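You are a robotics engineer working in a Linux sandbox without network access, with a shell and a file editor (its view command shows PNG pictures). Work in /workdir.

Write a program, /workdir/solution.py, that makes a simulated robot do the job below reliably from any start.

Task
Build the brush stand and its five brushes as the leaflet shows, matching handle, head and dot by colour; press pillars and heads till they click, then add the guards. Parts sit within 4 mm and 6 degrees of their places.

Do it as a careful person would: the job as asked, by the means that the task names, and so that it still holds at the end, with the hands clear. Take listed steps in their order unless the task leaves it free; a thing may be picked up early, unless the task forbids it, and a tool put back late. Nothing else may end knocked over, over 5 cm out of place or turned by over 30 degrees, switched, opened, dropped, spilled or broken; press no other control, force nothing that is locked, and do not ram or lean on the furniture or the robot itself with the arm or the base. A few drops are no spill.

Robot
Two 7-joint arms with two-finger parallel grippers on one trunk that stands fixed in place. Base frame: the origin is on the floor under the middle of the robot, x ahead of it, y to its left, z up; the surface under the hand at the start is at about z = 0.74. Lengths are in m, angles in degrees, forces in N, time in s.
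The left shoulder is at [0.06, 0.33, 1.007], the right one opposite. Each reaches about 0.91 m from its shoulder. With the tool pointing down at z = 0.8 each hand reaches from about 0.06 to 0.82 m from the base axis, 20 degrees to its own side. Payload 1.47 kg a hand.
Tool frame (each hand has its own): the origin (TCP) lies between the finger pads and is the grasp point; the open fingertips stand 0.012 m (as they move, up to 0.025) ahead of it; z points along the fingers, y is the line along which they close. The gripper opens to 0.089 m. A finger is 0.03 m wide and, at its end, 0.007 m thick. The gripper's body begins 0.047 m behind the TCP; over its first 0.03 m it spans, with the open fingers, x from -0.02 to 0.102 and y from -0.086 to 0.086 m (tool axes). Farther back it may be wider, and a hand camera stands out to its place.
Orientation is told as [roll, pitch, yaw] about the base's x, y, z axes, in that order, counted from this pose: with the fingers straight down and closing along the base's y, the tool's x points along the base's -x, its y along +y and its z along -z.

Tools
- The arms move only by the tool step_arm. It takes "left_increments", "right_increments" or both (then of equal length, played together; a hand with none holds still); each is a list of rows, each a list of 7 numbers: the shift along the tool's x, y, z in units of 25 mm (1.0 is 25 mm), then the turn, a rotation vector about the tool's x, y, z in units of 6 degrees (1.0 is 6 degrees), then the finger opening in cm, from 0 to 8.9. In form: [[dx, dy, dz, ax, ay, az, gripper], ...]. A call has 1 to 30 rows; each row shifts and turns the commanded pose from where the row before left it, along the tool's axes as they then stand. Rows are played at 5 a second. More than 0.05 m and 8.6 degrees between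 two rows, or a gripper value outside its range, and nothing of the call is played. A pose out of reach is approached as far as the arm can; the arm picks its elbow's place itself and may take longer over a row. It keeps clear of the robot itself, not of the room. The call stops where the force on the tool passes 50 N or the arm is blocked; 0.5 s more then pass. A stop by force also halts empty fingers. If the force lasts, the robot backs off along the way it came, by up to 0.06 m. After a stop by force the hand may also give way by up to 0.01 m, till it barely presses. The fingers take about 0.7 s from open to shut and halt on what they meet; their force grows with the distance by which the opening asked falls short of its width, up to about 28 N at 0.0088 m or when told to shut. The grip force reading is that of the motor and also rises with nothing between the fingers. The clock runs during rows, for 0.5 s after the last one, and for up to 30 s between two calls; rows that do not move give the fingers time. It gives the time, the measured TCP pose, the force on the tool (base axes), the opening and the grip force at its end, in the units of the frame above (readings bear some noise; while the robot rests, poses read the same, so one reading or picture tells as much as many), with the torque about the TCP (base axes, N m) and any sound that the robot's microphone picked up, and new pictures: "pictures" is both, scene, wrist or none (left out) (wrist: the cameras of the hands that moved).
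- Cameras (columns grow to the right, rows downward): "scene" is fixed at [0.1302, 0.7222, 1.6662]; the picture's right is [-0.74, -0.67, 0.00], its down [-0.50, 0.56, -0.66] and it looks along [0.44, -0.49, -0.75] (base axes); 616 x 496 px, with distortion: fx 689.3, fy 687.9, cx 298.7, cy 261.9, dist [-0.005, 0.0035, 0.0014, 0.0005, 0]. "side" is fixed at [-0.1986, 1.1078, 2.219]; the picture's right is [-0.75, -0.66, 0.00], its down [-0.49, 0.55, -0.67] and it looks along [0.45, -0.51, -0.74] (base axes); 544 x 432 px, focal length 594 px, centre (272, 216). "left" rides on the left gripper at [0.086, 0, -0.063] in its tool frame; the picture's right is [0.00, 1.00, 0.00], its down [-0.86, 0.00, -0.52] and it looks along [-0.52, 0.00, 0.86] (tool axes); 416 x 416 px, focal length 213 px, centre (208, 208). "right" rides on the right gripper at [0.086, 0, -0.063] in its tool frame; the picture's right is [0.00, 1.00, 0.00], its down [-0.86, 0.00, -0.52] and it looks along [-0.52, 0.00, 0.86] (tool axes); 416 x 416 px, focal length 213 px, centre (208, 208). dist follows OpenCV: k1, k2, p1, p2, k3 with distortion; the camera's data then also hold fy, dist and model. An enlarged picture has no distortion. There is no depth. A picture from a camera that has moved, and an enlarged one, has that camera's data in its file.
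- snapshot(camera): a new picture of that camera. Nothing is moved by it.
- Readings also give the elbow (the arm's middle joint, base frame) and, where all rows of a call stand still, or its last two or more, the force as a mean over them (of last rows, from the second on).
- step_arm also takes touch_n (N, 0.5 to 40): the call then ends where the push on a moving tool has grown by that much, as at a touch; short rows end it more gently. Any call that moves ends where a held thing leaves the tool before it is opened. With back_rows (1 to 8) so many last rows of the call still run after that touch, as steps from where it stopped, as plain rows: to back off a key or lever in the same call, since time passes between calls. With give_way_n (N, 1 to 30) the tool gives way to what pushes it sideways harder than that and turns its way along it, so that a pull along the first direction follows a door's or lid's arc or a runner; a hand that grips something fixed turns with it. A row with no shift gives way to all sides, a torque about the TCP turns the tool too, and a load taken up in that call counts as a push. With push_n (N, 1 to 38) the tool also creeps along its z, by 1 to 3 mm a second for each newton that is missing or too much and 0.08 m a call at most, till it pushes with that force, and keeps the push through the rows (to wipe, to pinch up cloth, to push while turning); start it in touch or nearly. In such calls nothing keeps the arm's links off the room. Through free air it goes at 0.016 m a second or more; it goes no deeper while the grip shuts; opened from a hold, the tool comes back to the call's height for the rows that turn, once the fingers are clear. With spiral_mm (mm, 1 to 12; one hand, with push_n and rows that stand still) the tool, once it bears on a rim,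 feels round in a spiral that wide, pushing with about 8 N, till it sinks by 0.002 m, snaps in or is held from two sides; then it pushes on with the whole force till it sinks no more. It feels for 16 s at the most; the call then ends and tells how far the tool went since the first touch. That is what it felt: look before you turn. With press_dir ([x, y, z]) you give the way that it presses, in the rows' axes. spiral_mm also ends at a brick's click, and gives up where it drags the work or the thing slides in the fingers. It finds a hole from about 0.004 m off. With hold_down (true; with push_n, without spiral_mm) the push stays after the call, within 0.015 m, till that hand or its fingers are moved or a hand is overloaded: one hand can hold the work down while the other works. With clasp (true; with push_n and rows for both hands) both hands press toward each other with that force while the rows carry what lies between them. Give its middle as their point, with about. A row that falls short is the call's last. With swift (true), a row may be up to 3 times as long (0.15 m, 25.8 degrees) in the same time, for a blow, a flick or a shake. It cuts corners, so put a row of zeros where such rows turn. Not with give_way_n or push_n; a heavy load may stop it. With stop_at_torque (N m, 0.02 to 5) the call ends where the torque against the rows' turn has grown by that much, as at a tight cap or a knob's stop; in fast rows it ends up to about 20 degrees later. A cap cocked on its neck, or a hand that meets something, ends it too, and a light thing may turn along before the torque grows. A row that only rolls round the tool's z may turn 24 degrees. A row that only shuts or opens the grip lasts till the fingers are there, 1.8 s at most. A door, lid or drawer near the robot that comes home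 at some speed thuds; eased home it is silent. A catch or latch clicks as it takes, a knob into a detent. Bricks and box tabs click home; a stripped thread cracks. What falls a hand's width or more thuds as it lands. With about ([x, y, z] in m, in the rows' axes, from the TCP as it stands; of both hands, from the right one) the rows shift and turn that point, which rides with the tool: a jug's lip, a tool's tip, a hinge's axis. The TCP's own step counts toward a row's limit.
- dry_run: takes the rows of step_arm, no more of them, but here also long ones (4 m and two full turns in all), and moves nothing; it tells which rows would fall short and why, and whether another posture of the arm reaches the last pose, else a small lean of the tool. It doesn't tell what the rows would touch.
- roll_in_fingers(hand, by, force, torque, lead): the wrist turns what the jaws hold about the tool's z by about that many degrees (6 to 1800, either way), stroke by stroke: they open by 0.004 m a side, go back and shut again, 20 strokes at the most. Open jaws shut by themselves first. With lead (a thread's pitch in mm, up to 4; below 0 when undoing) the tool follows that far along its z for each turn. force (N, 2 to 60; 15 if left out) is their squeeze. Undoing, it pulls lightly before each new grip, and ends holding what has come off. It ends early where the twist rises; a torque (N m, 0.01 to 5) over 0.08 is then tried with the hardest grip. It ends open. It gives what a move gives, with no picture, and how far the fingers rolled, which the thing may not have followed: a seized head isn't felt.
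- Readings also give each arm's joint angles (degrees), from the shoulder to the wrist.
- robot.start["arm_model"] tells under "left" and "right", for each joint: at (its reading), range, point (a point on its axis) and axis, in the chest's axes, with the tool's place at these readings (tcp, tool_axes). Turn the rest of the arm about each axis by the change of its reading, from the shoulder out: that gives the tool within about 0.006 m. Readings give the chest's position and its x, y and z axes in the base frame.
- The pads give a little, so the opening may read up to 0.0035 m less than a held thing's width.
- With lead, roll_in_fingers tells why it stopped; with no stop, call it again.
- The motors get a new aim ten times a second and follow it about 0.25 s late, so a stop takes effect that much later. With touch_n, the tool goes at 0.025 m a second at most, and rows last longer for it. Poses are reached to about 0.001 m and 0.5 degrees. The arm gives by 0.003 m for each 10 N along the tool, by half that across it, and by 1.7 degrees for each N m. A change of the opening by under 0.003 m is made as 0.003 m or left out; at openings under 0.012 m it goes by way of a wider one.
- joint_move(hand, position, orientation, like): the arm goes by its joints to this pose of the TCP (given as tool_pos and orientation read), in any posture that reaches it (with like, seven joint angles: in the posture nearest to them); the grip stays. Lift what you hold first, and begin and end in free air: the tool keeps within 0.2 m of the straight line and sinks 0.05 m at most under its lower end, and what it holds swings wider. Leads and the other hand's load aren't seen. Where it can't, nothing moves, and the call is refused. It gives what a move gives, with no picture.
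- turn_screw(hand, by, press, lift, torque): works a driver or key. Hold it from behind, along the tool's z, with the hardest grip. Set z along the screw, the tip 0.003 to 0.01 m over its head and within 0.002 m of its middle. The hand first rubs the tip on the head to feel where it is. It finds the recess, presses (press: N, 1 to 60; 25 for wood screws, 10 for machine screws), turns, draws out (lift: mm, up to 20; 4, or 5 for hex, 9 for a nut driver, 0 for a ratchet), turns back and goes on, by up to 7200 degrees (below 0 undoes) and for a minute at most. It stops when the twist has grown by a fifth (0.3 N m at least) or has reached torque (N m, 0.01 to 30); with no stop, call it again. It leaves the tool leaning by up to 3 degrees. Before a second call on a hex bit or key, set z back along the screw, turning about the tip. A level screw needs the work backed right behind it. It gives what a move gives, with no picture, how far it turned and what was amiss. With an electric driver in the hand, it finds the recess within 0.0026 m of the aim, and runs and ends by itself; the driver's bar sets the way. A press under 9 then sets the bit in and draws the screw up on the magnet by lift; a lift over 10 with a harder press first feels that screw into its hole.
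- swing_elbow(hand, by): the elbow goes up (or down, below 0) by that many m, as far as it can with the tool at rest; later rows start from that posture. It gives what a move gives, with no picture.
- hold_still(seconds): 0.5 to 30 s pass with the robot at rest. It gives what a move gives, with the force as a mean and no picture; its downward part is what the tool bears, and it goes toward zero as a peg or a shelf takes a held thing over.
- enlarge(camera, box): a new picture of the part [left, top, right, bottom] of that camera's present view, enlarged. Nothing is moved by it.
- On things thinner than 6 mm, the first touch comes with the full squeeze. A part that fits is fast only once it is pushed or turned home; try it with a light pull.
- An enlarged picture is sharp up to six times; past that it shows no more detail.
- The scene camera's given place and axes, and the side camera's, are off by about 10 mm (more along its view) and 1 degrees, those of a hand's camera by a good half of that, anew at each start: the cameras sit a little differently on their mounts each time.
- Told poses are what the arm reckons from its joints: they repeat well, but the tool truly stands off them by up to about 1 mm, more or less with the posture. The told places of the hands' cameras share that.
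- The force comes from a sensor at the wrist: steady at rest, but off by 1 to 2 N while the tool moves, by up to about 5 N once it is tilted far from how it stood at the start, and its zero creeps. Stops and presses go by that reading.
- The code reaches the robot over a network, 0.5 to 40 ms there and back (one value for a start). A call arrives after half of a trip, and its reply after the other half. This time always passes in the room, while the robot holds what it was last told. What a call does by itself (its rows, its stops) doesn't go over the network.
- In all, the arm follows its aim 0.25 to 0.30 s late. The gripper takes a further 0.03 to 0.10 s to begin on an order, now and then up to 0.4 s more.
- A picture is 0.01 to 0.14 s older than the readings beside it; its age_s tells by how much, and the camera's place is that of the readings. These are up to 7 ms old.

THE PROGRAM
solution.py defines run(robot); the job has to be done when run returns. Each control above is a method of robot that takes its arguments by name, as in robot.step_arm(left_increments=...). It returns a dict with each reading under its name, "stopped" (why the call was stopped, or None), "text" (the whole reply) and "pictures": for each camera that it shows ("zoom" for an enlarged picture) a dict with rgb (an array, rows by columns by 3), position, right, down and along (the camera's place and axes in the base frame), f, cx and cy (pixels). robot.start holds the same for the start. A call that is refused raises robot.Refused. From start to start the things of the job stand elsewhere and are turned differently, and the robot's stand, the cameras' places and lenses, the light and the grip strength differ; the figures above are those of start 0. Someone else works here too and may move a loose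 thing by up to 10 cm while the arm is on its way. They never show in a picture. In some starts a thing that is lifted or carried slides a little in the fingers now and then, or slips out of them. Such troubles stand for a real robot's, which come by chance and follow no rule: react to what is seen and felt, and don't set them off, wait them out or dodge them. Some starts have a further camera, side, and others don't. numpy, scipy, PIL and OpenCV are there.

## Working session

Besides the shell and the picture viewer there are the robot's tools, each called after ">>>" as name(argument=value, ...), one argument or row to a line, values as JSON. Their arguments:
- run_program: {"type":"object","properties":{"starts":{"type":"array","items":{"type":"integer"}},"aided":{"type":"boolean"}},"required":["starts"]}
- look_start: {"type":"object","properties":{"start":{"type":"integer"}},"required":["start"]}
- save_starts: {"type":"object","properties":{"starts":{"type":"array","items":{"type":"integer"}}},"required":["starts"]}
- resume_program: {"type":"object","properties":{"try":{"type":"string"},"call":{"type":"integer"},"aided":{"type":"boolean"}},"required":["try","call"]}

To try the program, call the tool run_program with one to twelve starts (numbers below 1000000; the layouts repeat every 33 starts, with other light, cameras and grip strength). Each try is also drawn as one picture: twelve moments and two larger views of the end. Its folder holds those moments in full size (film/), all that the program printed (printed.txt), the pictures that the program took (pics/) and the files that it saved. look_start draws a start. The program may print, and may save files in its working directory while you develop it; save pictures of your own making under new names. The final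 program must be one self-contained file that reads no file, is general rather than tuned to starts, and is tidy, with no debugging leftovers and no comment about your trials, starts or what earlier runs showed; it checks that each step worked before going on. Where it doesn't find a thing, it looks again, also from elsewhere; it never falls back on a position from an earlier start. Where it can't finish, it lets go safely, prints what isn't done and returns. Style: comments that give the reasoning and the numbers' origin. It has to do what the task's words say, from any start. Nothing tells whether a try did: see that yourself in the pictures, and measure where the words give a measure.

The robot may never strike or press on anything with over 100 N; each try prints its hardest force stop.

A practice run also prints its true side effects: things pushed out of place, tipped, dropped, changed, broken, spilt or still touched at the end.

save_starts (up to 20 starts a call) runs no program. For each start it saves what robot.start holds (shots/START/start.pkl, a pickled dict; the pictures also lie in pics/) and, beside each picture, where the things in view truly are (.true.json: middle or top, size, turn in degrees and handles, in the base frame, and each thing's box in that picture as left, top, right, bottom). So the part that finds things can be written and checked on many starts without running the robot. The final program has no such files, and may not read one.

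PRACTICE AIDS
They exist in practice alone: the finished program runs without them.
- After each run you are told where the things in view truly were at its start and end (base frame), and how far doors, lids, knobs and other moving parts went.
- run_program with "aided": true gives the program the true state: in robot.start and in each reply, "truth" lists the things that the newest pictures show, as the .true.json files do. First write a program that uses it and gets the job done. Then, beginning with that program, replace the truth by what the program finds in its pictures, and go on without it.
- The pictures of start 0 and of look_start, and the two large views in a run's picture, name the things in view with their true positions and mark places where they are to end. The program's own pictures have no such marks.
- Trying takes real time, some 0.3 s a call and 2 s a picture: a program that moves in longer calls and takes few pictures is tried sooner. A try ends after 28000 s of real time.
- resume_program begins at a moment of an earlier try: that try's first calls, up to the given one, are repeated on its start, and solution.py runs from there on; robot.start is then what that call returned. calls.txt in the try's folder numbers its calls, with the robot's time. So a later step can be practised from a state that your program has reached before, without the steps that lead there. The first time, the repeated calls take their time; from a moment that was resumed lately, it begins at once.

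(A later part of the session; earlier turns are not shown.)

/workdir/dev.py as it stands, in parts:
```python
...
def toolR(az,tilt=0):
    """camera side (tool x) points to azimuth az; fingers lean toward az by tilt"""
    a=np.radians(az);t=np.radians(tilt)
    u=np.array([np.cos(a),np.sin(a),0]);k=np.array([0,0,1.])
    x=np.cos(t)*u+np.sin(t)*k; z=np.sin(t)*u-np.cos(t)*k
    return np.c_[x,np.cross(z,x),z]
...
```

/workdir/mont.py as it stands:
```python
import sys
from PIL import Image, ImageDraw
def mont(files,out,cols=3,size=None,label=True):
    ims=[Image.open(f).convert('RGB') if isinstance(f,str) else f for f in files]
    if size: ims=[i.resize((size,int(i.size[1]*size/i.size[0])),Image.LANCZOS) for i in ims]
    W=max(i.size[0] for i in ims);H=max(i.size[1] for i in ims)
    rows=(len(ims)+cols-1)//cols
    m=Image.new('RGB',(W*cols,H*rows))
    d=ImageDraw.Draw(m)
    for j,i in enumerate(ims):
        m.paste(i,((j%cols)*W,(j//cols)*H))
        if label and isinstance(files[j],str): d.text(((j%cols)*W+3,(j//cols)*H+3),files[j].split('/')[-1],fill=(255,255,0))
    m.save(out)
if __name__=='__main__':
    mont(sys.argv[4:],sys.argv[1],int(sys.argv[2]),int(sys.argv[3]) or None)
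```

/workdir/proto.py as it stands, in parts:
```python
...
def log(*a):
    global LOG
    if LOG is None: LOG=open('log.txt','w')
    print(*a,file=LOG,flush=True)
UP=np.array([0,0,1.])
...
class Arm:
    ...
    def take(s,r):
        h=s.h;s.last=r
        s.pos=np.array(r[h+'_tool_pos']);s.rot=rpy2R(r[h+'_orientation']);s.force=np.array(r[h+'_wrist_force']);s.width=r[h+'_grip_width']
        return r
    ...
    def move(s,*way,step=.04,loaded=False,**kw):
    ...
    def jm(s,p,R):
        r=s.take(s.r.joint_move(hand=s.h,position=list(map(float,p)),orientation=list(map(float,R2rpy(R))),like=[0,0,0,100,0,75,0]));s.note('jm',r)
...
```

```bash
cd /workdir; cat > tmp/tr.py <<'E'
import pickle,glob,os,sys,numpy as np
s=sys.argv[1]
fs=[]
for l in open(f'runs/013_start{s}/log.txt'):
    if l.startswith('LOOK'): fs.append(l.split()[1])
prev=None
for f in fs[:22]:
    d=pickle.load(open(f'runs/013_start{s}/{f}.pkl','rb'))
    b=[t for t in d['truth'] if 'base' in t['name']]
    print(f,d['last']['time_s'],d['last'][d['hand']+'_tool_pos'],b and (b[0]['centre'],b[0]['yaw']))
E
python tmp/tr.py 4; grep -h -E "^(INHAND)" runs/013_*/log.txt | grep -v "tilt': 0" | sed "s/'size.*'yaw/yaw/" | cut -c1-170 | head -40; echo;  grep -B1 -E "^SLID" runs/013_*/log.txt | grep INHAND | grep -v "e1" | sed "s/{'name.*'tilt/tilt/" | cut -c1-150
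```

```text
L_s 3.3 [0.5999, 0.2993, 1.03] ([0.718, -0.021, 0.752], -39.0)
R_s 6.5 [0.5997, -0.2493, 1.0301] ([0.718, -0.021, 0.752], -39.0)
L_t 3.3 [0.5999, 0.2993, 1.03] ([0.718, -0.021, 0.752], -39.0)
R_t 6.5 [0.5997, -0.2493, 1.0301] ([0.718, -0.021, 0.752], -39.0)
R_gap 11.5 [0.6735, -0.0282, 1.0511] ([0.718, -0.021, 0.752], -39.0)
R_gapz 11.5 [0.6735, -0.0282, 1.0511] ([0.718, -0.021, 0.752], -39.0)
R_c0 14.7 [0.6519, -0.0089, 0.8867] ([0.718, -0.021, 0.752], -39.0)
R_c1 17.5 [0.6331, -0.0623, 0.8682] ([0.718, -0.021, 0.752], -39.0)
R_c2 20.3 [0.6841, -0.0786, 0.8862] ([0.718, -0.021, 0.752], -39.0)
R_c3 23.0 [0.63, -0.0632, 0.9752] ([0.718, -0.021, 0.752], -39.0)
L_c0 30.9 [0.689, 0.041, 0.8846] ([0.718, -0.021, 0.752], -39.0)
L_c1 33.6 [0.6341, 0.0248, 0.8686] ([0.718, -0.021, 0.752], -39.0)
L_c2 36.3 [0.6513, -0.031, 0.887] ([0.718, -0.021, 0.752], -39.0)
L_c3 39.8 [0.6329, 0.0241, 0.9739] ([0.718, -0.021, 0.752], -39.0)
base_hover 49.1 [0.7153, -0.0192, 0.8158] ([0.675, -0.063, 0.752], -36.0)
base_grip 53.5 [0.6758, -0.0612, 0.7827] ([0.66, -0.078, 0.752], -38.0)
base_over 55.5 [0.6652, -0.0463, 0.7828] ([0.659, -0.078, 0.752], -38.0)
base_done 61.5 [0.6399, 0.0129, 0.8876] ([0.658, -0.08, 0.752], -38.0)
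p0_hover 76.7 [0.7554, 0.3293, 0.8285] ([0.658, -0.08, 0.752], -38.0)
p0_grip 82.0 [0.7556, 0.3292, 0.7852] ([0.658, -0.08, 0.752], -38.0)
p0_stand 87.8 [0.578, -0.0183, 0.826] ([0.658, -0.08, 0.752], -38.0)
p0_target 87.8 [0.578, -0.0183, 0.826] ([0.658, -0.08, 0.752], -38.0)
INHAND plate [-0.1  0.2 -0.1] {'name': 'holder plate', 'centre': [0.565, 0.091, 0.836], yaw': -50.0, 'tilt': 1, 'foot_top_z': [0.832, 0.84]}
INHAND h3 [-0.7 -0.5  0.1] {'name': 'purple brush handle', 'centre': [0.624, 0.091, 0.864], yaw': -125.0, 'tilt': 1, 'foot_top_z': [0.82, 0.908]}
INHAND h4 [-1.3  0.6  0.1] {'name': 'orange brush handle', 'centre': [0.648, 0.062, 0.863], yaw': -137.0, 'tilt': 1, 'foot_top_z': [0.819, 0.907]}
INHAND g2 [ 0.5  0.7 -0.1] {'name': 'clear brush guard', 'centre': [0.601, 0.119, 0.916], yaw': -122.0, 'tilt': 1, 'foot_top_z': [0.895, 0.937]}
INHAND g1 [ 0.1 -0.7  0.3] {'name': 'clear brush guard', 'centre': [0.576, 0.147, 0.916], yaw': -15.0, 'tilt': 1, 'foot_top_z': [0.896, 0.937]}
INHAND h0 [ 0.4 -1.8 -0. ] {'name': 'pink brush handle', 'centre': [0.552, 0.142, 0.862], yaw': -121.0, 'tilt': 1, 'foot_top_z': [0.818, 0.906]}
INHAND h3 [-0.2 -0.5  0.1] {'name': 'purple brush handle', 'centre': [0.624, 0.056, 0.861], yaw': -120.0, 'tilt': 1, 'foot_top_z': [0.817, 0.905]}
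INHAND g1 [-0.2  0.   0.1] {'name': 'clear brush guard', 'centre': [0.576, 0.113, 0.916], yaw': -23.0, 'tilt': 1, 'foot_top_z': [0.896, 0.937]}
INHAND g0 [-0.1  0.2 -0.5] {'name': 'clear brush guard', 'centre': [0.553, 0.141, 0.916], yaw': -11.0, 'tilt': 1, 'foot_top_z': [0.895, 0.936]}
INHAND p1 [-0.2 -1.3 -0.4] {'name': 'stand pillar', 'centre': [0.571, 0.116, 0.808], yaw': -117.0, 'tilt': 1, 'foot_top_z': [0.785, 0.83]}
INHAND e1 [ 0.5 -1.   5.1] {'name': 'teal flat top brush head', 'centre': [0.569, -0.019, 0.873], yaw': -57.0, 'tilt': 1, 'foot_top_z': [0.855, 0.892]}
INHAND g0 [ 0.3  0.3 -1. ] {'name': 'clear brush guard', 'centre': [0.57, -0.056, 0.916], yaw': -53.0, 'tilt': 1, 'foot_top_z': [0.896, 0.937]}
INHAND h4 [-0.3  0.2  0.4] {'name': 'orange brush handle', 'centre': [0.601, 0.148, 0.862], yaw': -109.0, 'tilt': 1, 'foot_top_z': [0.818, 0.907]}
INHAND h3 [ 0.1 -0.5  0. ] {'name': 'purple brush handle', 'centre': [0.601, 0.111, 0.863], yaw': -104.0, 'tilt': 1, 'foot_top_z': [0.819, 0.907]}
INHAND plate [-0.5  0.   0.3] {'name': 'holder plate', 'centre': [0.447, 0.056, 0.835], yaw': -80.0, 'tilt': 1, 'foot_top_z': [0.831, 0.839]}
INHAND h2 [-0.5 -0.5  0.3] {'name': 'yellow brush handle', 'centre': [0.49, 0.065, 0.863], yaw': -130.0, 'tilt': 1, 'foot_top_z': [0.819, 0.907]}
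INHAND h3 [ 1.1  0.1 -0.1] {'name': 'purple brush handle', 'centre': [0.499, 0.028, 0.862], yaw': -115.0, 'tilt': 1, 'foot_top_z': [0.818, 0.906]}
INHAND e1 [ 0.5 -1.2  4.1] {'name': 'teal flat top brush head', 'centre': [0.482, 0.101, 0.874], yaw': -45.0, 'tilt': 1, 'foot_top_z': [0.856, 0.892]}
INHAND g4 [-0.4  1.   0.3] {'name': 'clear brush guard', 'centre': [0.504, -0.008, 0.915], yaw': -43.0, 'tilt': 1, 'foot_top_z': [0.894, 0.936]}
INHAND g3 [ 0.  -0.5 -0.4] {'name': 'clear brush guard', 'centre': [0.497, 0.029, 0.915], yaw': -35.0, 'tilt': 1, 'foot_top_z': [0.894, 0.935]}
INHAND g1 [-0.7 -0.1  0.1] {'name': 'clear brush guard', 'centre': [0.483, 0.101, 0.915], yaw': -28.0, 'tilt': 1, 'foot_top_z': [0.895, 0.936]}
INHAND p1 [ 0.8  1.2 -0.4] {'name': 'stand pillar', 'centre': [0.63, 0.149, 0.808], yaw': -117.0, 'tilt': 1, 'foot_top_z': [0.785, 0.83]}
INHAND h1 [-0.  -0.   0.3] {'name': 'teal brush handle', 'centre': [0.63, 0.012, 0.862], yaw': -123.0, 'tilt': 1, 'foot_top_z': [0.818, 0.907]}
INHAND g1 [0.5 0.3 0.2] {'name': 'clear brush guard', 'centre': [0.63, 0.014, 0.915], yaw': -43.0, 'tilt': 1, 'foot_top_z': [0.895, 0.936]}
INHAND g4 [ 0.6 -0.1  0.2] {'name': 'clear brush guard', 'centre': [0.629, 0.124, 0.914], yaw': -27.0, 'tilt': 1, 'foot_top_z': [0.893, 0.935]}
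INHAND p1 [ 0.8 -0.7 -0.5] {'name': 'stand pillar', 'centre': [0.692, 0.011, 0.874], yaw': -107.0, 'tilt': 1, 'foot_top_z': [0.851, 0.897]}
INHAND plate [-1.3 -0.   0.3] {'name': 'holder plate', 'centre': [0.697, 0.054, 0.855], yaw': -93.0, 'tilt': 4, 'foot_top_z': [0.847, 0.863]}
INHAND h1 [ 0.7 -0.8 -0.5] {'name': 'teal brush handle', 'centre': [0.65, 0.024, 0.894], yaw': -101.0, 'tilt': 1, 'foot_top_z': [0.849, 0.938]}
INHAND h2 [-0.2 -0.5 -0.3] {'name': 'yellow brush handle', 'centre': [0.645, 0.024, 0.893], yaw': -120.0, 'tilt': 1, 'foot_top_z': [0.849, 0.937]}
INHAND h3 [-0.9 -1.8  0.5] {'name': 'purple brush handle', 'centre': [0.647, 0.02, 0.893], yaw': -105.0, 'tilt': 1, 'foot_top_z': [0.849, 0.938]}
INHAND h4 [ 0.4  0.4 -0.3] {'name': 'orange brush handle', 'centre': [0.643, 0.016, 0.895], yaw': -115.0, 'tilt': 1, 'foot_top_z': [0.851, 0.939]}
INHAND g1 [-0.  -0.1  0. ] {'name': 'clear brush guard', 'centre': [0.638, -0.047, 0.915], yaw': -41.0, 'tilt': 1, 'foot_top_z': [0.894, 0.936]}
INHAND h0 [-0.7  0.3  0.4] {'name': 'pink brush handle', 'centre': [0.619, 0.07, 0.863], yaw': -116.0, 'tilt': 1, 'foot_top_z': [0.819, 0.907]}
INHAND h1 [ 0.4  0.1 -0.5] {'name': 'teal brush handle', 'centre': [0.619, 0.033, 0.863], yaw': -109.0, 'tilt': 1, 'foot_top_z': [0.818, 0.907]}
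INHAND h4 [-0.2  0.4  0.4] {'name': 'orange brush handle', 'centre': [0.619, -0.078, 0.86], yaw': -132.0, 'tilt': 1, 'foot_top_z': [0.816, 0.904]}
INHAND g2 [-0.7  1.3  0.3] {'name': 'clear brush guard', 'centre': [0.621, -0.006, 0.914], yaw': -47.0, 'tilt': 1, 'foot_top_z': [0.894, 0.935]}
INHAND h0 [-0.5 -0.1  0.2] {'name': 'pink brush handle', 'centre': [0.58, 0.185, 0.86], yaw': -120.0, 'tilt': 1, 'foot_top_z': [0.816, 0.905]}
INHAND h3 [0.2 0.3 0.3] {'name': 'purple brush handle', 'centre': [0.654, 0.099, 0.861], yaw': -121.0, 'tilt': 1, 'foot_top_z': [0.817, 0.905]}
INHAND h4 [-0.2  0.1  0.4] {'name': 'orange brush handle', 'centre': [0.676, 0.071, 0.861], yaw': -132.0, 'tilt': 1, 'foot_top_z': [0.817, 0.905]}
INHAND e1 [-2.   0.1  4.8] {'name': 'teal flat top brush head', 'centre': [0.604, 0.156, 0.873], yaw': -38.0, 'tilt': 1, 'foot_top_z': [0.855, 0.891]}

runs/013_start0/log.txt-INHAND h1 [-0.9  0.1  1.8] tilt': 0, 'foot_top_z': [0.819, 0.907]}
runs/013_start1/log.txt-INHAND h2 [ 0.  -2.1  0. ] tilt': 0, 'foot_top_z': [0.817, 0.905]}
runs/013_start11/log.txt-INHAND p0 [ 0.  -0.2  2.5] tilt': 0, 'foot_top_z': [0.782, 0.827]}
runs/013_start15/log.txt-INHAND h3 [-2.7 -1.9  3. ] tilt': 0, 'foot_top_z': [0.818, 0.906]}
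runs/013_start15/log.txt-INHAND e0 [ 1.2  1.4 -1.1] tilt': 0, 'foot_top_z': [0.856, 0.902]}
runs/013_start19/log.txt-INHAND h3 [-0.9 -1.8  0.5] tilt': 1, 'foot_top_z': [0.849, 0.938]}
runs/013_start27/log.txt-INHAND e0 [-1.6  2.3  0.5] tilt': 0, 'foot_top_z': [0.856, 0.903]}
runs/013_start27/log.txt-INHAND g4 [-0.4  2.4 -0.7] tilt': 0, 'foot_top_z': [0.895, 0.936]}
runs/013_start31/log.txt-INHAND h4 [ 0.5 -1.6 -1.1] tilt': 0, 'foot_top_z': [0.819, 0.907]}
runs/013_start31/log.txt-INHAND h2 [-0.7 -0.2  2. ] tilt': 1, 'foot_top_z': [0.82, 0.908]}
runs/013_start31/log.txt-INHAND h1 [ 2.  -1.6 -0.8] tilt': 1, 'foot_top_z': [0.818, 0.906]}
runs/013_start31/log.txt-INHAND h0 [-0.  -3.2  0.1] tilt': 1, 'foot_top_z': [0.816, 0.905]}
runs/013_start6/log.txt-INHAND h2 [-1.2 -1.6  2.5] tilt': 0, 'foot_top_z': [0.817, 0.905]}
runs/013_start6/log.txt-INHAND e0 [-0.3 -0.7  2.7] tilt': 0, 'foot_top_z': [0.855, 0.901]}
```

```bash
cd /workdir; f(){ sed -n "/^PART $2/,/^DONE $2/p" runs/013_start$1/log.txt | grep -v LOOK | sed "s/{'name.*'centre'//; s/'size.*'yaw/yaw/; s/stopped in.*/TOUCH/" | cut -c1-170; echo; }; f 31 h0; f 15 h3; f 6 h2; f 11 p0
```

```text
PART h0 pink brush handle [0.668 0.401 0.744] [0.631 0.032 0.748] tilt 0 az -27.559669650718575
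move l 238.3 [0.6679, 0.4015, 0.8702] [0.2, 0.0, -173.3] F [0.1, -0.1, 0.1] w 0.0288 0.1  
move l 239.2 [0.6669, 0.4015, 0.8716] [0.1, 0.0, -173.3] F [0.2, 0.1, 0.2] w 0.0288 0.1  
move l 241.3 [0.6663, 0.4017, 0.8337] [0.2, 0.0, -173.3] F [0.0, 0.2, 0.3] w 0.0288 0.1  
move l 242.1 [0.6671, 0.4028, 0.8282] [-0.1, -0.5, -173.3] F [0.4, -0.1, 0.4] w 0.0288 0.1  
grip l 243.0 [0.6674, 0.4027, 0.8295] [-0.5, -0.2, -173.3] F [-0.4, -0.3, 2.0] w 0.0133 27.7  
HOLD [-0.00018048  0.00139466  0.08549224] : [0.667, 0.404, 0.788], yaw': -86.0, 'tilt': 1, 'foot_top_z': [0.744, 0.832]}
move l 244.1 [0.6667, 0.4022, 0.8538] [0.2, 0.0, -173.3] F [0.2, 0.0, 0.2] w 0.0127 28.2  
move l 245.4 [0.6671, 0.4012, 0.9346] [0.2, -0.1, -173.3] F [0.1, -0.1, 0.3] w 0.0127 28.3  
move l 248.5 [0.6303, 0.0342, 0.9016] [-0.1, 0.0, 152.4] F [0.2, -0.1, 0.1] w 0.0127 27.7  
INHAND h0 [-0.  -3.2  0.1] : [0.631, 0.036, 0.86], yaw': -120.0, 'tilt': 1, 'foot_top_z': [0.816, 0.905]}
SLID h0
move l 249.9 [0.6306, 0.0301, 0.8867] [-0.1, 0.0, 152.4] F [0.1, 0.2, -0.2] w 0.0127 28.4  
move l 253.2 [0.6305, 0.0304, 0.8336] [-0.1, 0.1, 152.4] F [0.0, 0.3, 0.8] w 0.0127 27.7 TOUCH
DEPTH h0 -0.0
grip l 254.2 [0.6304, 0.0304, 0.8336] [-0.1, 0.1, 152.4] F [0.0, 0.1, 0.4] w 0.0195 0.1  
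move l 255.1 [0.6297, 0.0301, 0.8823] [-0.1, 0.1, 152.4] F [-0.2, 0.2, 0.2] w 0.0195 0.1  
DONE h0 [0.631 0.032 0.748] : [0.631, 0.032, 0.792], yaw': -120.0, 'tilt': 0, 'foot_top_z': [0.748, 0.836]}

PART h3 purple brush handle [0.69  0.312 0.744] [0.63  0.087 0.748] tilt 0 az -23.089317067917158
move l 170.0 [0.6898, 0.3125, 0.8722] [-0.2, 0.0, 178.6] F [-0.1, 0.0, -0.1] w 0.0288 0.1  
move l 170.9 [0.6901, 0.3105, 0.8713] [-0.2, 0.0, 178.5] F [-0.2, 0.0, 0.0] w 0.0288 0.0  
move l 173.0 [0.6895, 0.3105, 0.8334] [0.5, 0.0, 178.0] F [0.2, -0.2, 0.3] w 0.0288 0.0  
move l 173.7 [0.6901, 0.3107, 0.8285] [-0.2, -0.1, 178.5] F [0.2, -0.4, 0.4] w 0.0288 0.0  
grip l 174.6 [0.6909, 0.3116, 0.8288] [-0.2, -0.1, 178.5] F [0.0, -0.2, 0.5] w 0.0127 28.1  
HOLD [-0.00073598  0.00091936  0.08479872] : [0.689, 0.312, 0.788], yaw': -100.0, 'tilt': 0, 'foot_top_z': [0.744, 0.832]}
move l 175.5 [0.6887, 0.3108, 0.8526] [0.1, 0.1, 178.6] F [-0.2, -0.1, -0.3] w 0.0127 28.0  
move l 176.8 [0.69, 0.3107, 0.9363] [-0.1, 0.0, 178.0] F [-0.1, -0.2, 0.2] w 0.0127 27.6  
move l 178.7 [0.6334, 0.0861, 0.9058] [0.1, 0.3, 157.2] F [-0.2, -0.4, 0.4] w 0.0127 27.5  
INHAND h3 [-2.7 -1.9  3. ] : [0.631, 0.088, 0.862], yaw': -121.0, 'tilt': 0, 'foot_top_z': [0.818, 0.906]}
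SLID h3
move l 180.0 [0.631, 0.0858, 0.8868] [0.0, -0.3, 156.8] F [0.2, 0.0, -0.2] w 0.0127 28.3  
move l 180.8 [0.6334, 0.0853, 0.8887] [0.1, 0.2, 156.8] F [-0.3, -0.1, -0.2] w 0.0127 27.7  
move l 181.5 [0.6326, 0.0844, 0.8883] [0.1, 0.1, 156.8] F [-0.1, -0.3, 0.2] w 0.0127 27.4  
move l 184.6 [0.6322, 0.0848, 0.8385] [-0.1, -0.4, 157.3] F [0.0, 0.1, 0.0] w 0.0127 27.9 TOUCH
DEPTH h3 2.7
grip l 185.5 [0.6325, 0.0848, 0.8393] [-0.1, -0.4, 157.3] F [0.0, 0.0, 0.1] w 0.0196 0.0  
move l 186.4 [0.632, 0.0847, 0.8834] [0.0, 0.1, 156.8] F [0.1, -0.2, -0.2] w 0.0196 0.0  
DONE h3 [0.63  0.087 0.748] : [0.629, 0.087, 0.792], yaw': -120.0, 'tilt': 1, 'foot_top_z': [0.748, 0.836]}

PART h2 yellow brush handle [0.649 0.314 0.744] [ 0.64  -0.064  0.748] tilt 4 az -34.18867327345878
move l 206.2 [0.6467, 0.314, 0.8717] [0.3, 3.9, 178.7] F [0.2, -0.2, 0.8] w 0.0289 0.1  
move l 207.1 [0.6474, 0.3136, 0.8724] [-0.2, 4.1, 178.1] F [0.0, -0.6, -0.1] w 0.0289 0.1  
move l 209.3 [0.6472, 0.3147, 0.833] [0.3, 3.9, 178.7] F [0.3, -0.6, 0.7] w 0.0289 0.0  
move l 210.0 [0.6467, 0.3139, 0.8304] [-0.2, 4.1, 178.6] F [-0.1, -0.2, 0.3] w 0.0289 0.0  
grip l 211.0 [0.6477, 0.3135, 0.8306] [-0.2, 4.1, 178.6] F [-0.1, -0.4, 1.0] w 0.0127 27.9  
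HOLD [-0.00490758 -0.00022977  0.08647175] : [0.649, 0.314, 0.788], yaw': -82.0, 'tilt': 0, 'foot_top_z': [0.744, 0.832]}
move l 212.0 [0.6461, 0.3137, 0.8543] [-0.2, 4.1, 178.1] F [-0.2, -0.3, 0.6] w 0.0127 28.0  
move l 213.3 [0.648, 0.3156, 0.9352] [0.3, 4.0, 178.7] F [-0.4, -0.3, 0.0] w 0.0127 28.2  
move l 216.1 [0.6376, -0.0653, 0.9062] [0.0, 4.2, 145.7] F [-0.2, -0.5, 1.8] w 0.0127 27.3  
INHAND h2 [-1.2 -1.6  2.5] : [0.639, -0.064, 0.861], yaw': -115.0, 'tilt': 0, 'foot_top_z': [0.817, 0.905]}
SLID h2
move l 217.5 [0.6394, -0.0644, 0.8881] [0.1, 3.6, 145.8] F [-0.3, -0.3, 0.2] w 0.0127 27.9  
move l 218.3 [0.6385, -0.065, 0.89] [-0.1, 4.0, 145.8] F [-0.5, -0.6, 0.6] w 0.0127 28.1  
move l 219.1 [0.6398, -0.0656, 0.8897] [-0.1, 4.1, 145.8] F [0.0, -0.8, 0.7] w 0.0127 28.1  
move l 219.8 [0.6381, -0.066, 0.8906] [-0.1, 4.0, 145.8] F [0.1, -0.4, 0.9] w 0.0127 27.9  
move l 222.5 [0.6392, -0.0655, 0.8533] [-0.1, 4.1, 145.8] F [0.4, -0.6, 1.0] w 0.0081 27.6 TOUCH
DEPTH h2 16.1
grip l 223.4 [0.6392, -0.0654, 0.8532] [-0.1, 4.1, 145.8] F [0.0, -0.7, 0.7] w 0.0197 0.2  
move l 225.0 [0.6384, -0.0648, 0.8829] [0.4, 4.0, 145.8] F [0.0, -0.2, 0.8] w 0.0197 0.0  
DONE h2 [ 0.64  -0.064  0.748] : [0.64, -0.064, 0.792], yaw': -124.0, 'tilt': 0, 'foot_top_z': [0.748, 0.836]}

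PART p0 pillar [0.716 0.319 0.744] [ 0.57  -0.084  0.756] tilt 0 az -39.06847307508024
move l 83.3 [0.716, 0.3206, 0.8277] [-0.1, -0.1, 178.9] F [0.2, 0.0, 0.4] w 0.032 0.0  
move l 84.2 [0.7159, 0.3186, 0.8285] [-0.2, -0.2, 178.9] F [0.3, 0.0, 0.1] w 0.032 0.0  
move l 86.3 [0.7161, 0.3189, 0.7883] [0.1, 0.2, 179.4] F [0.2, 0.0, 0.2] w 0.032 0.1  
move l 87.2 [0.7151, 0.3195, 0.7856] [-0.2, -0.2, 178.9] F [0.2, -0.2, -0.1] w 0.032 0.0  
grip l 88.4 [0.7153, 0.3191, 0.7852] [-0.2, -0.2, 178.9] F [0.2, 0.0, 0.2] w 0.0157 28.0  
HOLD [0.0008456  0.00023035 0.04119675] : [0.717, 0.32, 0.766], yaw': -102.0, 'tilt': 0, 'foot_top_z': [0.744, 0.789]}
move l 89.4 [0.7165, 0.3192, 0.8105] [0.0, 0.3, 178.9] F [0.4, -0.1, 0.3] w 0.0157 28.1  
move l 91.3 [0.7162, 0.3185, 0.89] [0.3, -0.2, 179.3] F [0.2, 0.0, -0.2] w 0.0157 28.0  
move l 94.5 [0.5682, -0.0826, 0.8252] [-0.3, 0.0, 141.1] F [0.3, 0.0, 0.4] w 0.0157 27.5  
INHAND p0 [ 0.  -0.2  2.5] : [0.569, -0.083, 0.804], yaw': -141.0, 'tilt': 0, 'foot_top_z': [0.782, 0.827]}
SLID p0
move l 95.7 [0.5692, -0.0833, 0.812] [0.2, 0.2, 140.6] F [0.5, 0.2, 0.3] w 0.0157 28.0  
move l 97.2 [0.5692, -0.0837, 0.7998] [-0.2, -0.4, 141.1] F [0.3, 0.0, 0.7] w 0.0157 28.4 TOUCH
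DEPTH p0 0.1
move l 97.9 [0.5692, -0.0833, 0.7997] [-0.2, 0.0, 141.0] F [-0.3, 0.3, 4.1] w 0.0157 27.5  
move l 98.7 [0.5694, -0.0836, 0.7996] [-0.1, -0.2, 141.0] F [-1.6, 1.7, 8.3] w 0.0157 28.4  
move l 99.4 [0.5693, -0.0836, 0.7996] [-0.1, -0.1, 141.0] F [-2.4, 2.5, 12.1] w 0.0157 27.9  
move l 100.2 [0.5692, -0.0836, 0.7995] [-0.1, 0.1, 141.0] F [-2.7, 3.0, 15.4] w 0.0157 28.3  
move l 100.9 [0.5694, -0.084, 0.7994] [-0.4, -0.3, 141.0] F [-4.3, 4.2, 19.8] w 0.0157 27.6  
move l 101.6 [0.5696, -0.0838, 0.7976] [-0.1, -0.3, 140.9] F [-5.0, 4.2, 22.4] w 0.0157 28.4  ['heard: snap']
move l 102.7 [0.5692, -0.0835, 0.7973] [-0.1, -0.1, 140.9] F [0.7, -0.5, -1.4] w 0.0157 27.5  
SNAP p0 True -2.4
grip l 104.4 [0.5691, -0.0837, 0.7992] [-0.1, -0.1, 140.9] F [0.2, 0.1, -0.1] w 0.0227 0.0  
move l 105.4 [0.5692, -0.083, 0.8493] [-0.1, -0.1, 140.9] F [0.3, 0.3, -0.3] w 0.0227 0.1  
DONE p0 [ 0.57  -0.084  0.756] : [0.57, -0.084, 0.779], yaw': -140.0, 'tilt': 0, 'foot_top_z': [0.756, 0.801]}
```

```bash
cd /workdir; cat > solution.py <<'E'
import sys
sys.path.insert(0,'/workdir')
from proto import *
def run(robot):
    a=Arm(robot,'left');a.note=lambda *x:None
    a.jm([.6,.3,1.03],toolR(0,20))
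    def show(tag,p,R):
        log(tag,((a.pos-p)*1000).round(1),np.degrees(Rot.from_matrix(a.rot@R.T).as_rotvec()).round(2),'| vs aim',((a.pos-a.aim[0])*1000).round(1),a.last['left_joint angles'])
    for p,R in ((np.array([.63,.087,.95]),toolR(-23)),(np.array([.69,.31,.93]),toolR(0)),(np.array([.6,-.05,.93]),toolR(-35,4))):
        a.move((p+.03*UP,R));a.move((p,R));show('arrive',p,R)
        a.take(robot.hold_still(seconds=2));show('wait',p,R)
        for k in range(4):
            a.move((a.aim[0]+(p-a.pos),a.aim[1]),loaded=True);show('fix',p,R)
        for k in range(5):
            p=p-.004*UP;a.move((a.aim[0]-.004*UP,a.aim[1]),loaded=True);show('down',p,R)
        for k in range(8):
            p=p+[.0005,0,0];a.move((a.aim[0]+[.0005,0,0],a.aim[1]),loaded=True);show('x+',p,R)
        for k in range(8):
            p=p+[0,.0005,0];a.move((a.aim[0]+[0,.0005,0],a.aim[1]),loaded=True);show('y+',p,R)
        for k in range(6):
            p=p-[0,.0005,0];a.move((a.aim[0]-[0,.0005,0],a.aim[1]),loaded=True);show('y-',p,R)
E
```

```text
(no output)
```

>>> run_program(
  starts=[15],
  aided=true,
)

```text
start 15: the program ran to its end; ended at 94 s after 103 calls; force stops 0; side effects: none; picture: runs/014_start15/film.png
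truly, at the start (base frame, m): brush stand base middle [0.762, 0.061, 0.752], turned 162.0 degrees; holder plate middle [0.845, 0.338, 0.756], turned -100.0 degrees; pink brush handle middle [0.699, 0.363, 0.788], turned -100.0 degrees; clear brush guard middle [0.739, -0.109, 0.764], turned -80.0 degrees; teal brush handle middle [0.681, 0.261, 0.788], turned -100.0 degrees; clear brush guard middle [0.748, -0.16, 0.764], turned -80.0 degrees; yellow brush handle middle [0.717, 0.466, 0.788], turned -100.0 degrees; clear brush guard middle [0.757, -0.211, 0.764], turned -80.0 degrees; purple brush handle middle [0.69, 0.312, 0.788], turned -100.0 degrees; clear brush guard middle [0.767, -0.263, 0.764], turned -80.0 degrees; orange brush handle middle [0.708, 0.414, 0.788], turned -100.0 degrees; clear brush guard middle [0.776, -0.314, 0.764], turned -80.0 degrees; stand pillar middle [0.777, 0.39, 0.766], turned -100.0 degrees; stand pillar middle [0.763, 0.311, 0.766], turned -100.0 degrees; pink blending brush head middle [0.678, -0.279, 0.767], turned -80.0 degrees; teal flat top brush head middle [0.65, -0.125, 0.762], turned -80.0 degrees
truly, at the end (base frame, m): brush stand base middle [0.762, 0.061, 0.752], turned 162.0 degrees; holder plate middle [0.845, 0.338, 0.756], turned -100.0 degrees; pink brush handle middle [0.699, 0.363, 0.788], turned -100.0 degrees; clear brush guard middle [0.739, -0.109, 0.764], turned -80.0 degrees; teal brush handle middle [0.681, 0.261, 0.788], turned -100.0 degrees; clear brush guard middle [0.748, -0.16, 0.764], turned -80.0 degrees; yellow brush handle middle [0.717, 0.466, 0.788], turned -100.0 degrees; clear brush guard middle [0.757, -0.211, 0.764], turned -80.0 degrees; purple brush handle middle [0.69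, 0.312, 0.788], turned -100.0 degrees; clear brush guard middle [0.767, -0.263, 0.764], turned -80.0 degrees; orange brush handle middle [0.708, 0.414, 0.788], turned -100.0 degrees; clear brush guard middle [0.776, -0.314, 0.764], turned -80.0 degrees; stand pillar middle [0.777, 0.39, 0.766], turned -100.0 degrees; stand pillar middle [0.763, 0.311, 0.766], turned -100.0 degrees; pink blending brush head middle [0.678, -0.279, 0.767], turned -80.0 degrees; teal flat top brush head middle [0.65, -0.125, 0.762], turned -80.0 degrees
```

```bash
cd /workdir; head -68 runs/014_start15/log.txt | tr -s ' '
```

```text
arrive [ 0.7 -0.2 1.5] [-0.2 0.3 0.1] | vs aim [ 0.7 -0.2 1.5] [19.3, 31.0, 5.1, 77.2, -2.5, 72.1, 1.6]
wait [ 0.7 -0.2 1.4] [-0.2 0.3 0.1] | vs aim [ 0.7 -0.2 1.4] [19.3, 31.0, 5.1, 77.2, -2.5, 72.1, 1.6]
fix [-0.2 0.6 -0.8] [-0.2 0.3 0.1] | vs aim [0.5 0.4 0.6] [19.2, 30.8, 5.1, 77.8, -2.5, 71.6, 1.5]
fix [ 0. -1.2 -0.6] [-0.2 0.3 0.1] | vs aim [ 0.5 -0.8 0. ] [19.4, 31.0, 5.1, 77.6, -2.5, 71.8, 1.7]
fix [0.2 0.4 0.4] [-0.2 0.3 0.1] | vs aim [ 0.7 -0.4 0.4] [19.2, 30.8, 5.1, 77.7, -2.5, 71.8, 1.5]
fix [0.1 0.3 0.4] [-0.2 0.3 0.1] | vs aim [ 0.8 -0.1 0.8] [19.3, 30.8, 5.1, 77.7, -2.5, 71.8, 1.6]
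down [-0.4 0.7 0. ] [-0.16 0.39 0.1 ] | vs aim [0.3 0.3 0.4] [19.2, 30.9, 5.1, 78.2, -2.5, 71.2, 1.6]
down [ 0.1 0.4 -0.3] [-0.2 0.3 0.1] | vs aim [0.8 0. 0.1] [19.2, 31.1, 5.1, 78.7, -2.5, 70.6, 1.6]
down [ 0.3 0.4 -0.3] [-0.2 0.3 0.1] | vs aim [1. 0. 0.1] [19.2, 31.2, 5.1, 79.1, -2.5, 70.0, 1.6]
down [0.1 0.2 0.3] [-0.2 0.3 0.1] | vs aim [ 0.8 -0.2 0.7] [19.2, 31.4, 5.1, 79.5, -2.6, 69.5, 1.6]
down [ 0.2 0.2 -0.3] [-0.2 0.3 0.1] | vs aim [ 0.9 -0.2 0.1] [19.2, 31.6, 5.1, 79.9, -2.6, 68.9, 1.6]
x+ [-0.3 0.1 0.1] [-0.2 0.3 0.1] | vs aim [ 0.4 -0.3 0.5] [19.2, 31.5, 5.1, 79.9, -2.6, 68.9, 1.6]
x+ [-0.8 0.1 0. ] [-0.2 0.3 0.1] | vs aim [-0.1 -0.3 0.4] [19.2, 31.5, 5.1, 79.9, -2.6, 68.9, 1.6]
x+ [0.4 0.3 0. ] [-0.2 0.3 0.1] | vs aim [ 1.1 -0.1 0.4] [19.2, 31.8, 5.1, 79.5, -2.6, 69.1, 1.5]
x+ [-0.1 0.2 0.2] [-0.2 0.3 0.1] | vs aim [ 0.6 -0.2 0.6] [19.2, 31.8, 5.1, 79.5, -2.6, 69.0, 1.5]
x+ [ 0. -0.2 -0.2] [-0.2 0.3 0.1] | vs aim [ 0.7 -0.6 0.2] [19.2, 32.0, 5.1, 79.1, -2.6, 69.2, 1.6]
x+ [ 0.4 0.9 -0.1] [-0.2 0.3 0.1] | vs aim [1.1 0.5 0.3] [19.1, 32.1, 5.1, 79.0, -2.6, 69.2, 1.5]
x+ [ 0.2 0. -0.5] [-0.2 0.3 0.1] | vs aim [ 0.9 -0.4 -0.1] [19.2, 32.3, 5.1, 78.7, -2.6, 69.3, 1.5]
x+ [-0.2 0. -0.3] [-0.2 0.3 0.1] | vs aim [ 0.5 -0.4 0.1] [19.2, 32.3, 5.1, 78.7, -2.6, 69.3, 1.5]
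y+ [0.7 0.3 0. ] [-0.2 0.3 0.1] | vs aim [ 1.4 -0.1 0.4] [19.1, 32.4, 5.0, 78.6, -2.6, 69.4, 1.4]
y+ [ 0.6 -0.3 -0.1] [-0.2 0.3 0.1] | vs aim [ 1.3 -0.7 0.3] [19.1, 32.4, 5.0, 78.6, -2.6, 69.3, 1.4]
y+ [0.3 0.8 0.1] [-0.2 0.3 0.1] | vs aim [1. 0.4 0.5] [19.0, 32.2, 5.0, 78.9, -2.6, 69.2, 1.3]
y+ [0.3 0.2 0. ] [-0.2 0.3 0.1] | vs aim [ 1. -0.2 0.4] [19.0, 32.2, 5.0, 78.9, -2.6, 69.2, 1.3]
y+ [ 0.3 -0.3 0. ] [-0.2 0.3 0.1] | vs aim [ 1. -0.7 0.4] [19.0, 32.2, 5.0, 78.9, -2.6, 69.2, 1.3]
y+ [0.1 0.7 0.3] [-0.2 0.3 0.1] | vs aim [0.8 0.3 0.7] [18.9, 32.0, 5.0, 79.2, -2.5, 69.1, 1.2]
y+ [0. 0.2 0.1] [-0.2 0.3 0.1] | vs aim [ 0.7 -0.2 0.5] [18.9, 32.0, 5.0, 79.2, -2.6, 69.2, 1.2]
y+ [0.9 0.5 0.1] [-0.2 0.3 0.1] | vs aim [1.6 0.1 0.5] [18.8, 32.1, 5.0, 79.1, -2.5, 69.2, 1.1]
y- [ 0.2 -0.1 -0.3] [-0.2 0.3 0.1] | vs aim [ 0.9 -0.5 0.1] [18.9, 32.0, 5.0, 79.2, -2.6, 69.1, 1.2]
y- [ 0.2 0.5 -0.3] [-0.2 0.3 0.1] | vs aim [0.9 0.1 0.1] [18.9, 32.0, 5.0, 79.2, -2.6, 69.1, 1.2]
y- [ 0.3 -0.2 -0.1] [-0.2 0.3 0.1] | vs aim [ 1. -0.6 0.3] [19.0, 32.2, 5.0, 78.9, -2.6, 69.2, 1.3]
y- [0.4 0.3 0.1] [-0.2 0.3 0.1] | vs aim [ 1.1 -0.1 0.5] [19.0, 32.2, 5.0, 78.9, -2.6, 69.2, 1.3]
y- [0.4 0.8 0.1] [-0.2 0.3 0.1] | vs aim [1.1 0.4 0.5] [19.0, 32.2, 5.0, 78.9, -2.6, 69.2, 1.3]
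y- [ 0.4 -0.2 -0.2] [-0.2 0.3 0.1] | vs aim [ 1.1 -0.6 0.2] [19.1, 32.4, 5.1, 78.6, -2.6, 69.3, 1.4]
arrive [-0.3 1.5 0.9] [-0. -0.1 -0. ] | vs aim [-0.3 1.5 0.9] [3.8, 33.5, -2.9, 76.7, 1.7, 69.8, 0.7]
wait [-0.3 1.3 1. ] [-0. -0.1 -0.1] | vs aim [-0.3 1.3 1. ] [3.8, 33.5, -2.9, 76.7, 1.7, 69.8, 0.7]
fix [ 0.6 0.7 -0.1] [-0. -0.1 -0.1] | vs aim [0.3 2. 0.9] [3.8, 33.7, -2.9, 76.4, 1.7, 69.8, 0.8]
fix [-0.2 -0.4 -0.1] [-0. -0.1 -0.1] | vs aim [0.1 1.6 0.8] [3.9, 33.5, -2.9, 76.7, 1.7, 69.7, 0.8]
fix [-0.1 -0.2 -0.1] [-0. -0.1 -0.1] | vs aim [0. 1.4 0.7] [3.9, 33.6, -2.9, 76.7, 1.7, 69.7, 0.8]
fix [-0.1 -0.3 -0.1] [-0. -0.1 -0.1] | vs aim [-0.1 1.1 0.6] [3.9, 33.6, -2.9, 76.7, 1.7, 69.7, 0.8]
down [ 0. -0.3 -0.6] [-0. -0.1 -0.1] | vs aim [0. 1.1 0.1] [3.9, 33.8, -2.9, 77.1, 1.7, 69.1, 0.8]
down [ 0.4 -0.3 -0.6] [-0. -0.1 -0.1] | vs aim [0.4 1.1 0.1] [3.9, 33.9, -2.9, 77.6, 1.7, 68.5, 0.8]
down [ 0.5 -0.2 -0.3] [-0. -0.1 -0.1] | vs aim [0.5 1.2 0.4] [3.9, 34.1, -2.9, 77.9, 1.7, 68.0, 0.8]
down [ 0.1 -0.3 -0.8] [-0. -0.1 -0.1] | vs aim [ 0.1 1.1 -0.1] [3.9, 34.2, -2.9, 78.3, 1.7, 67.4, 0.8]
down [-0.1 -0.1 -0.4] [-0. -0.1 -0.1] | vs aim [-0.1 1.3 0.3] [3.9, 34.3, -2.9, 78.8, 1.7, 66.8, 0.8]
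x+ [-0.7 -0.1 -0.3] [-0. -0.1 -0.1] | vs aim [-0.7 1.3 0.4] [3.9, 34.3, -2.9, 78.8, 1.7, 66.8, 0.8]
x+ [ 0.5 0.2 -0.2] [-0. -0.1 -0.1] | vs aim [0.5 1.6 0.5] [3.9, 34.6, -2.9, 78.3, 1.7, 67.0, 0.8]
x+ [-0.2 0.1 -0.3] [-0. -0.1 -0.1] | vs aim [-0.2 1.5 0.4] [3.9, 34.6, -2.9, 78.3, 1.7, 67.0, 0.8]
x+ [-0.7 0.1 -0.3] [-0. -0.1 -0.1] | vs aim [-0.7 1.5 0.4] [3.9, 34.6, -2.9, 78.3, 1.7, 67.0, 0.8]
x+ [ 0.1 -0.5 -0.2] [-0. -0.1 -0.1] | vs aim [0.1 0.9 0.5] [3.9, 34.9, -2.8, 77.9, 1.7, 67.2, 0.8]
x+ [-0.2 0.2 0. ] [-0. -0.1 -0.1] | vs aim [-0.2 1.6 0.7] [3.8, 35.0, -2.9, 77.8, 1.7, 67.2, 0.8]
x+ [-0.1 -0.5 -0.1] [-0. -0.1 -0.1] | vs aim [-0.1 0.9 0.6] [3.9, 35.1, -2.8, 77.5, 1.7, 67.3, 0.8]
x+ [-0.6 -0.4 -0.1] [-0. -0.1 -0.1] | vs aim [-0.6 1. 0.6] [3.9, 35.1, -2.8, 77.5, 1.7, 67.3, 0.8]
y+ [ 0.3 0. -0.2] [-0. -0.1 -0. ] | vs aim [0.3 1.4 0.5] [3.8, 35.3, -2.9, 77.3, 1.8, 67.4, 0.7]
y+ [ 0.3 -0.7 -0.1] [-0. -0.1 -0.1] | vs aim [0.3 0.7 0.6] [3.8, 35.3, -2.8, 77.3, 1.8, 67.4, 0.7]
y+ [ 0.1 0.5 -0.2] [-0. -0.1 -0. ] | vs aim [0.1 1.9 0.5] [3.7, 35.2, -2.9, 77.4, 1.8, 67.4, 0.6]
y+ [ 0.1 -0.2 -0.2] [-0. -0.1 -0.1] | vs aim [0.1 1.2 0.5] [3.7, 35.2, -2.9, 77.4, 1.8, 67.4, 0.6]
y+ [ 0.1 -0.7 -0.2] [-0. -0.1 -0.1] | vs aim [0.1 0.7 0.5] [3.7, 35.2, -2.9, 77.4, 1.8, 67.4, 0.6]
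y+ [-0.2 0. -0.2] [-0. -0.1 -0.1] | vs aim [-0.2 1.4 0.5] [3.6, 35.2, -2.9, 77.4, 1.8, 67.3, 0.5]
y+ [-0.2 -0.6 -0.2] [-0. -0.1 -0.1] | vs aim [-0.2 0.8 0.5] [3.6, 35.2, -2.9, 77.4, 1.8, 67.3, 0.5]
y+ [ 0.3 0.1 -0.2] [-0. -0.1 -0. ] | vs aim [0.3 1.5 0.5] [3.5, 35.3, -2.9, 77.2, 1.8, 67.4, 0.4]
y- [-0.1 -0.5 -0.2] [-0. -0.1 -0.1] | vs aim [-0.1 0.9 0.5] [3.6, 35.1, -2.9, 77.4, 1.8, 67.3, 0.5]
y- [-0.2 0.1 -0.2] [-0. -0.1 -0.1] | vs aim [-0.2 1.5 0.5] [3.6, 35.2, -2.9, 77.5, 1.8, 67.3, 0.5]
y- [ 0.5 -0.1 -0.4] [-0. -0.1 -0.1] | vs aim [0.5 1.3 0.3] [3.6, 35.4, -2.9, 77.1, 1.8, 67.5, 0.5]
y- [ 0.2 -0.4 -0.2] [-0. -0.1 -0.1] | vs aim [0.2 1. 0.5] [3.7, 35.2, -2.9, 77.4, 1.8, 67.3, 0.6]
y- [ 0.2 0.3 -0.2] [-0. -0.1 -0.1] | vs aim [0.2 1.7 0.5] [3.7, 35.2, -2.9, 77.4, 1.8, 67.3, 0.6]
y- [ 0.1 -0.8 -0.1] [-0. -0.1 -0.1] | vs aim [0.1 0.6 0.6] [3.8, 35.3, -2.8, 77.3, 1.8, 67.4, 0.7]
arrive [ 0.4 -0.7 0.1] [-0.02 0.14 -0.01] | vs aim [ 0.4 -0.7 0.1] [28.7, 37.7, 9.7, 71.4, -6.5, 67.5, 3.5]
wait [ 0.6 -0.6 0.3] [-0.02 0.14 0.09] | vs aim [ 0.6 -0.6 0.3] [28.7, 37.6, 9.7, 71.4, -6.4, 67.5, 3.5]
```

```bash
cd /workdir; python mont.py tmp/a.png 6 270 $(for s in 3 12 27; do for n in p0_hover p0_grip p0_stand p0_target p0_over p0_done h1_hover h1_grip h1_stand h1_target h1_over h1_done; do echo runs/013_start$s/$n.png; done; done)
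```

```text
(no output)
```

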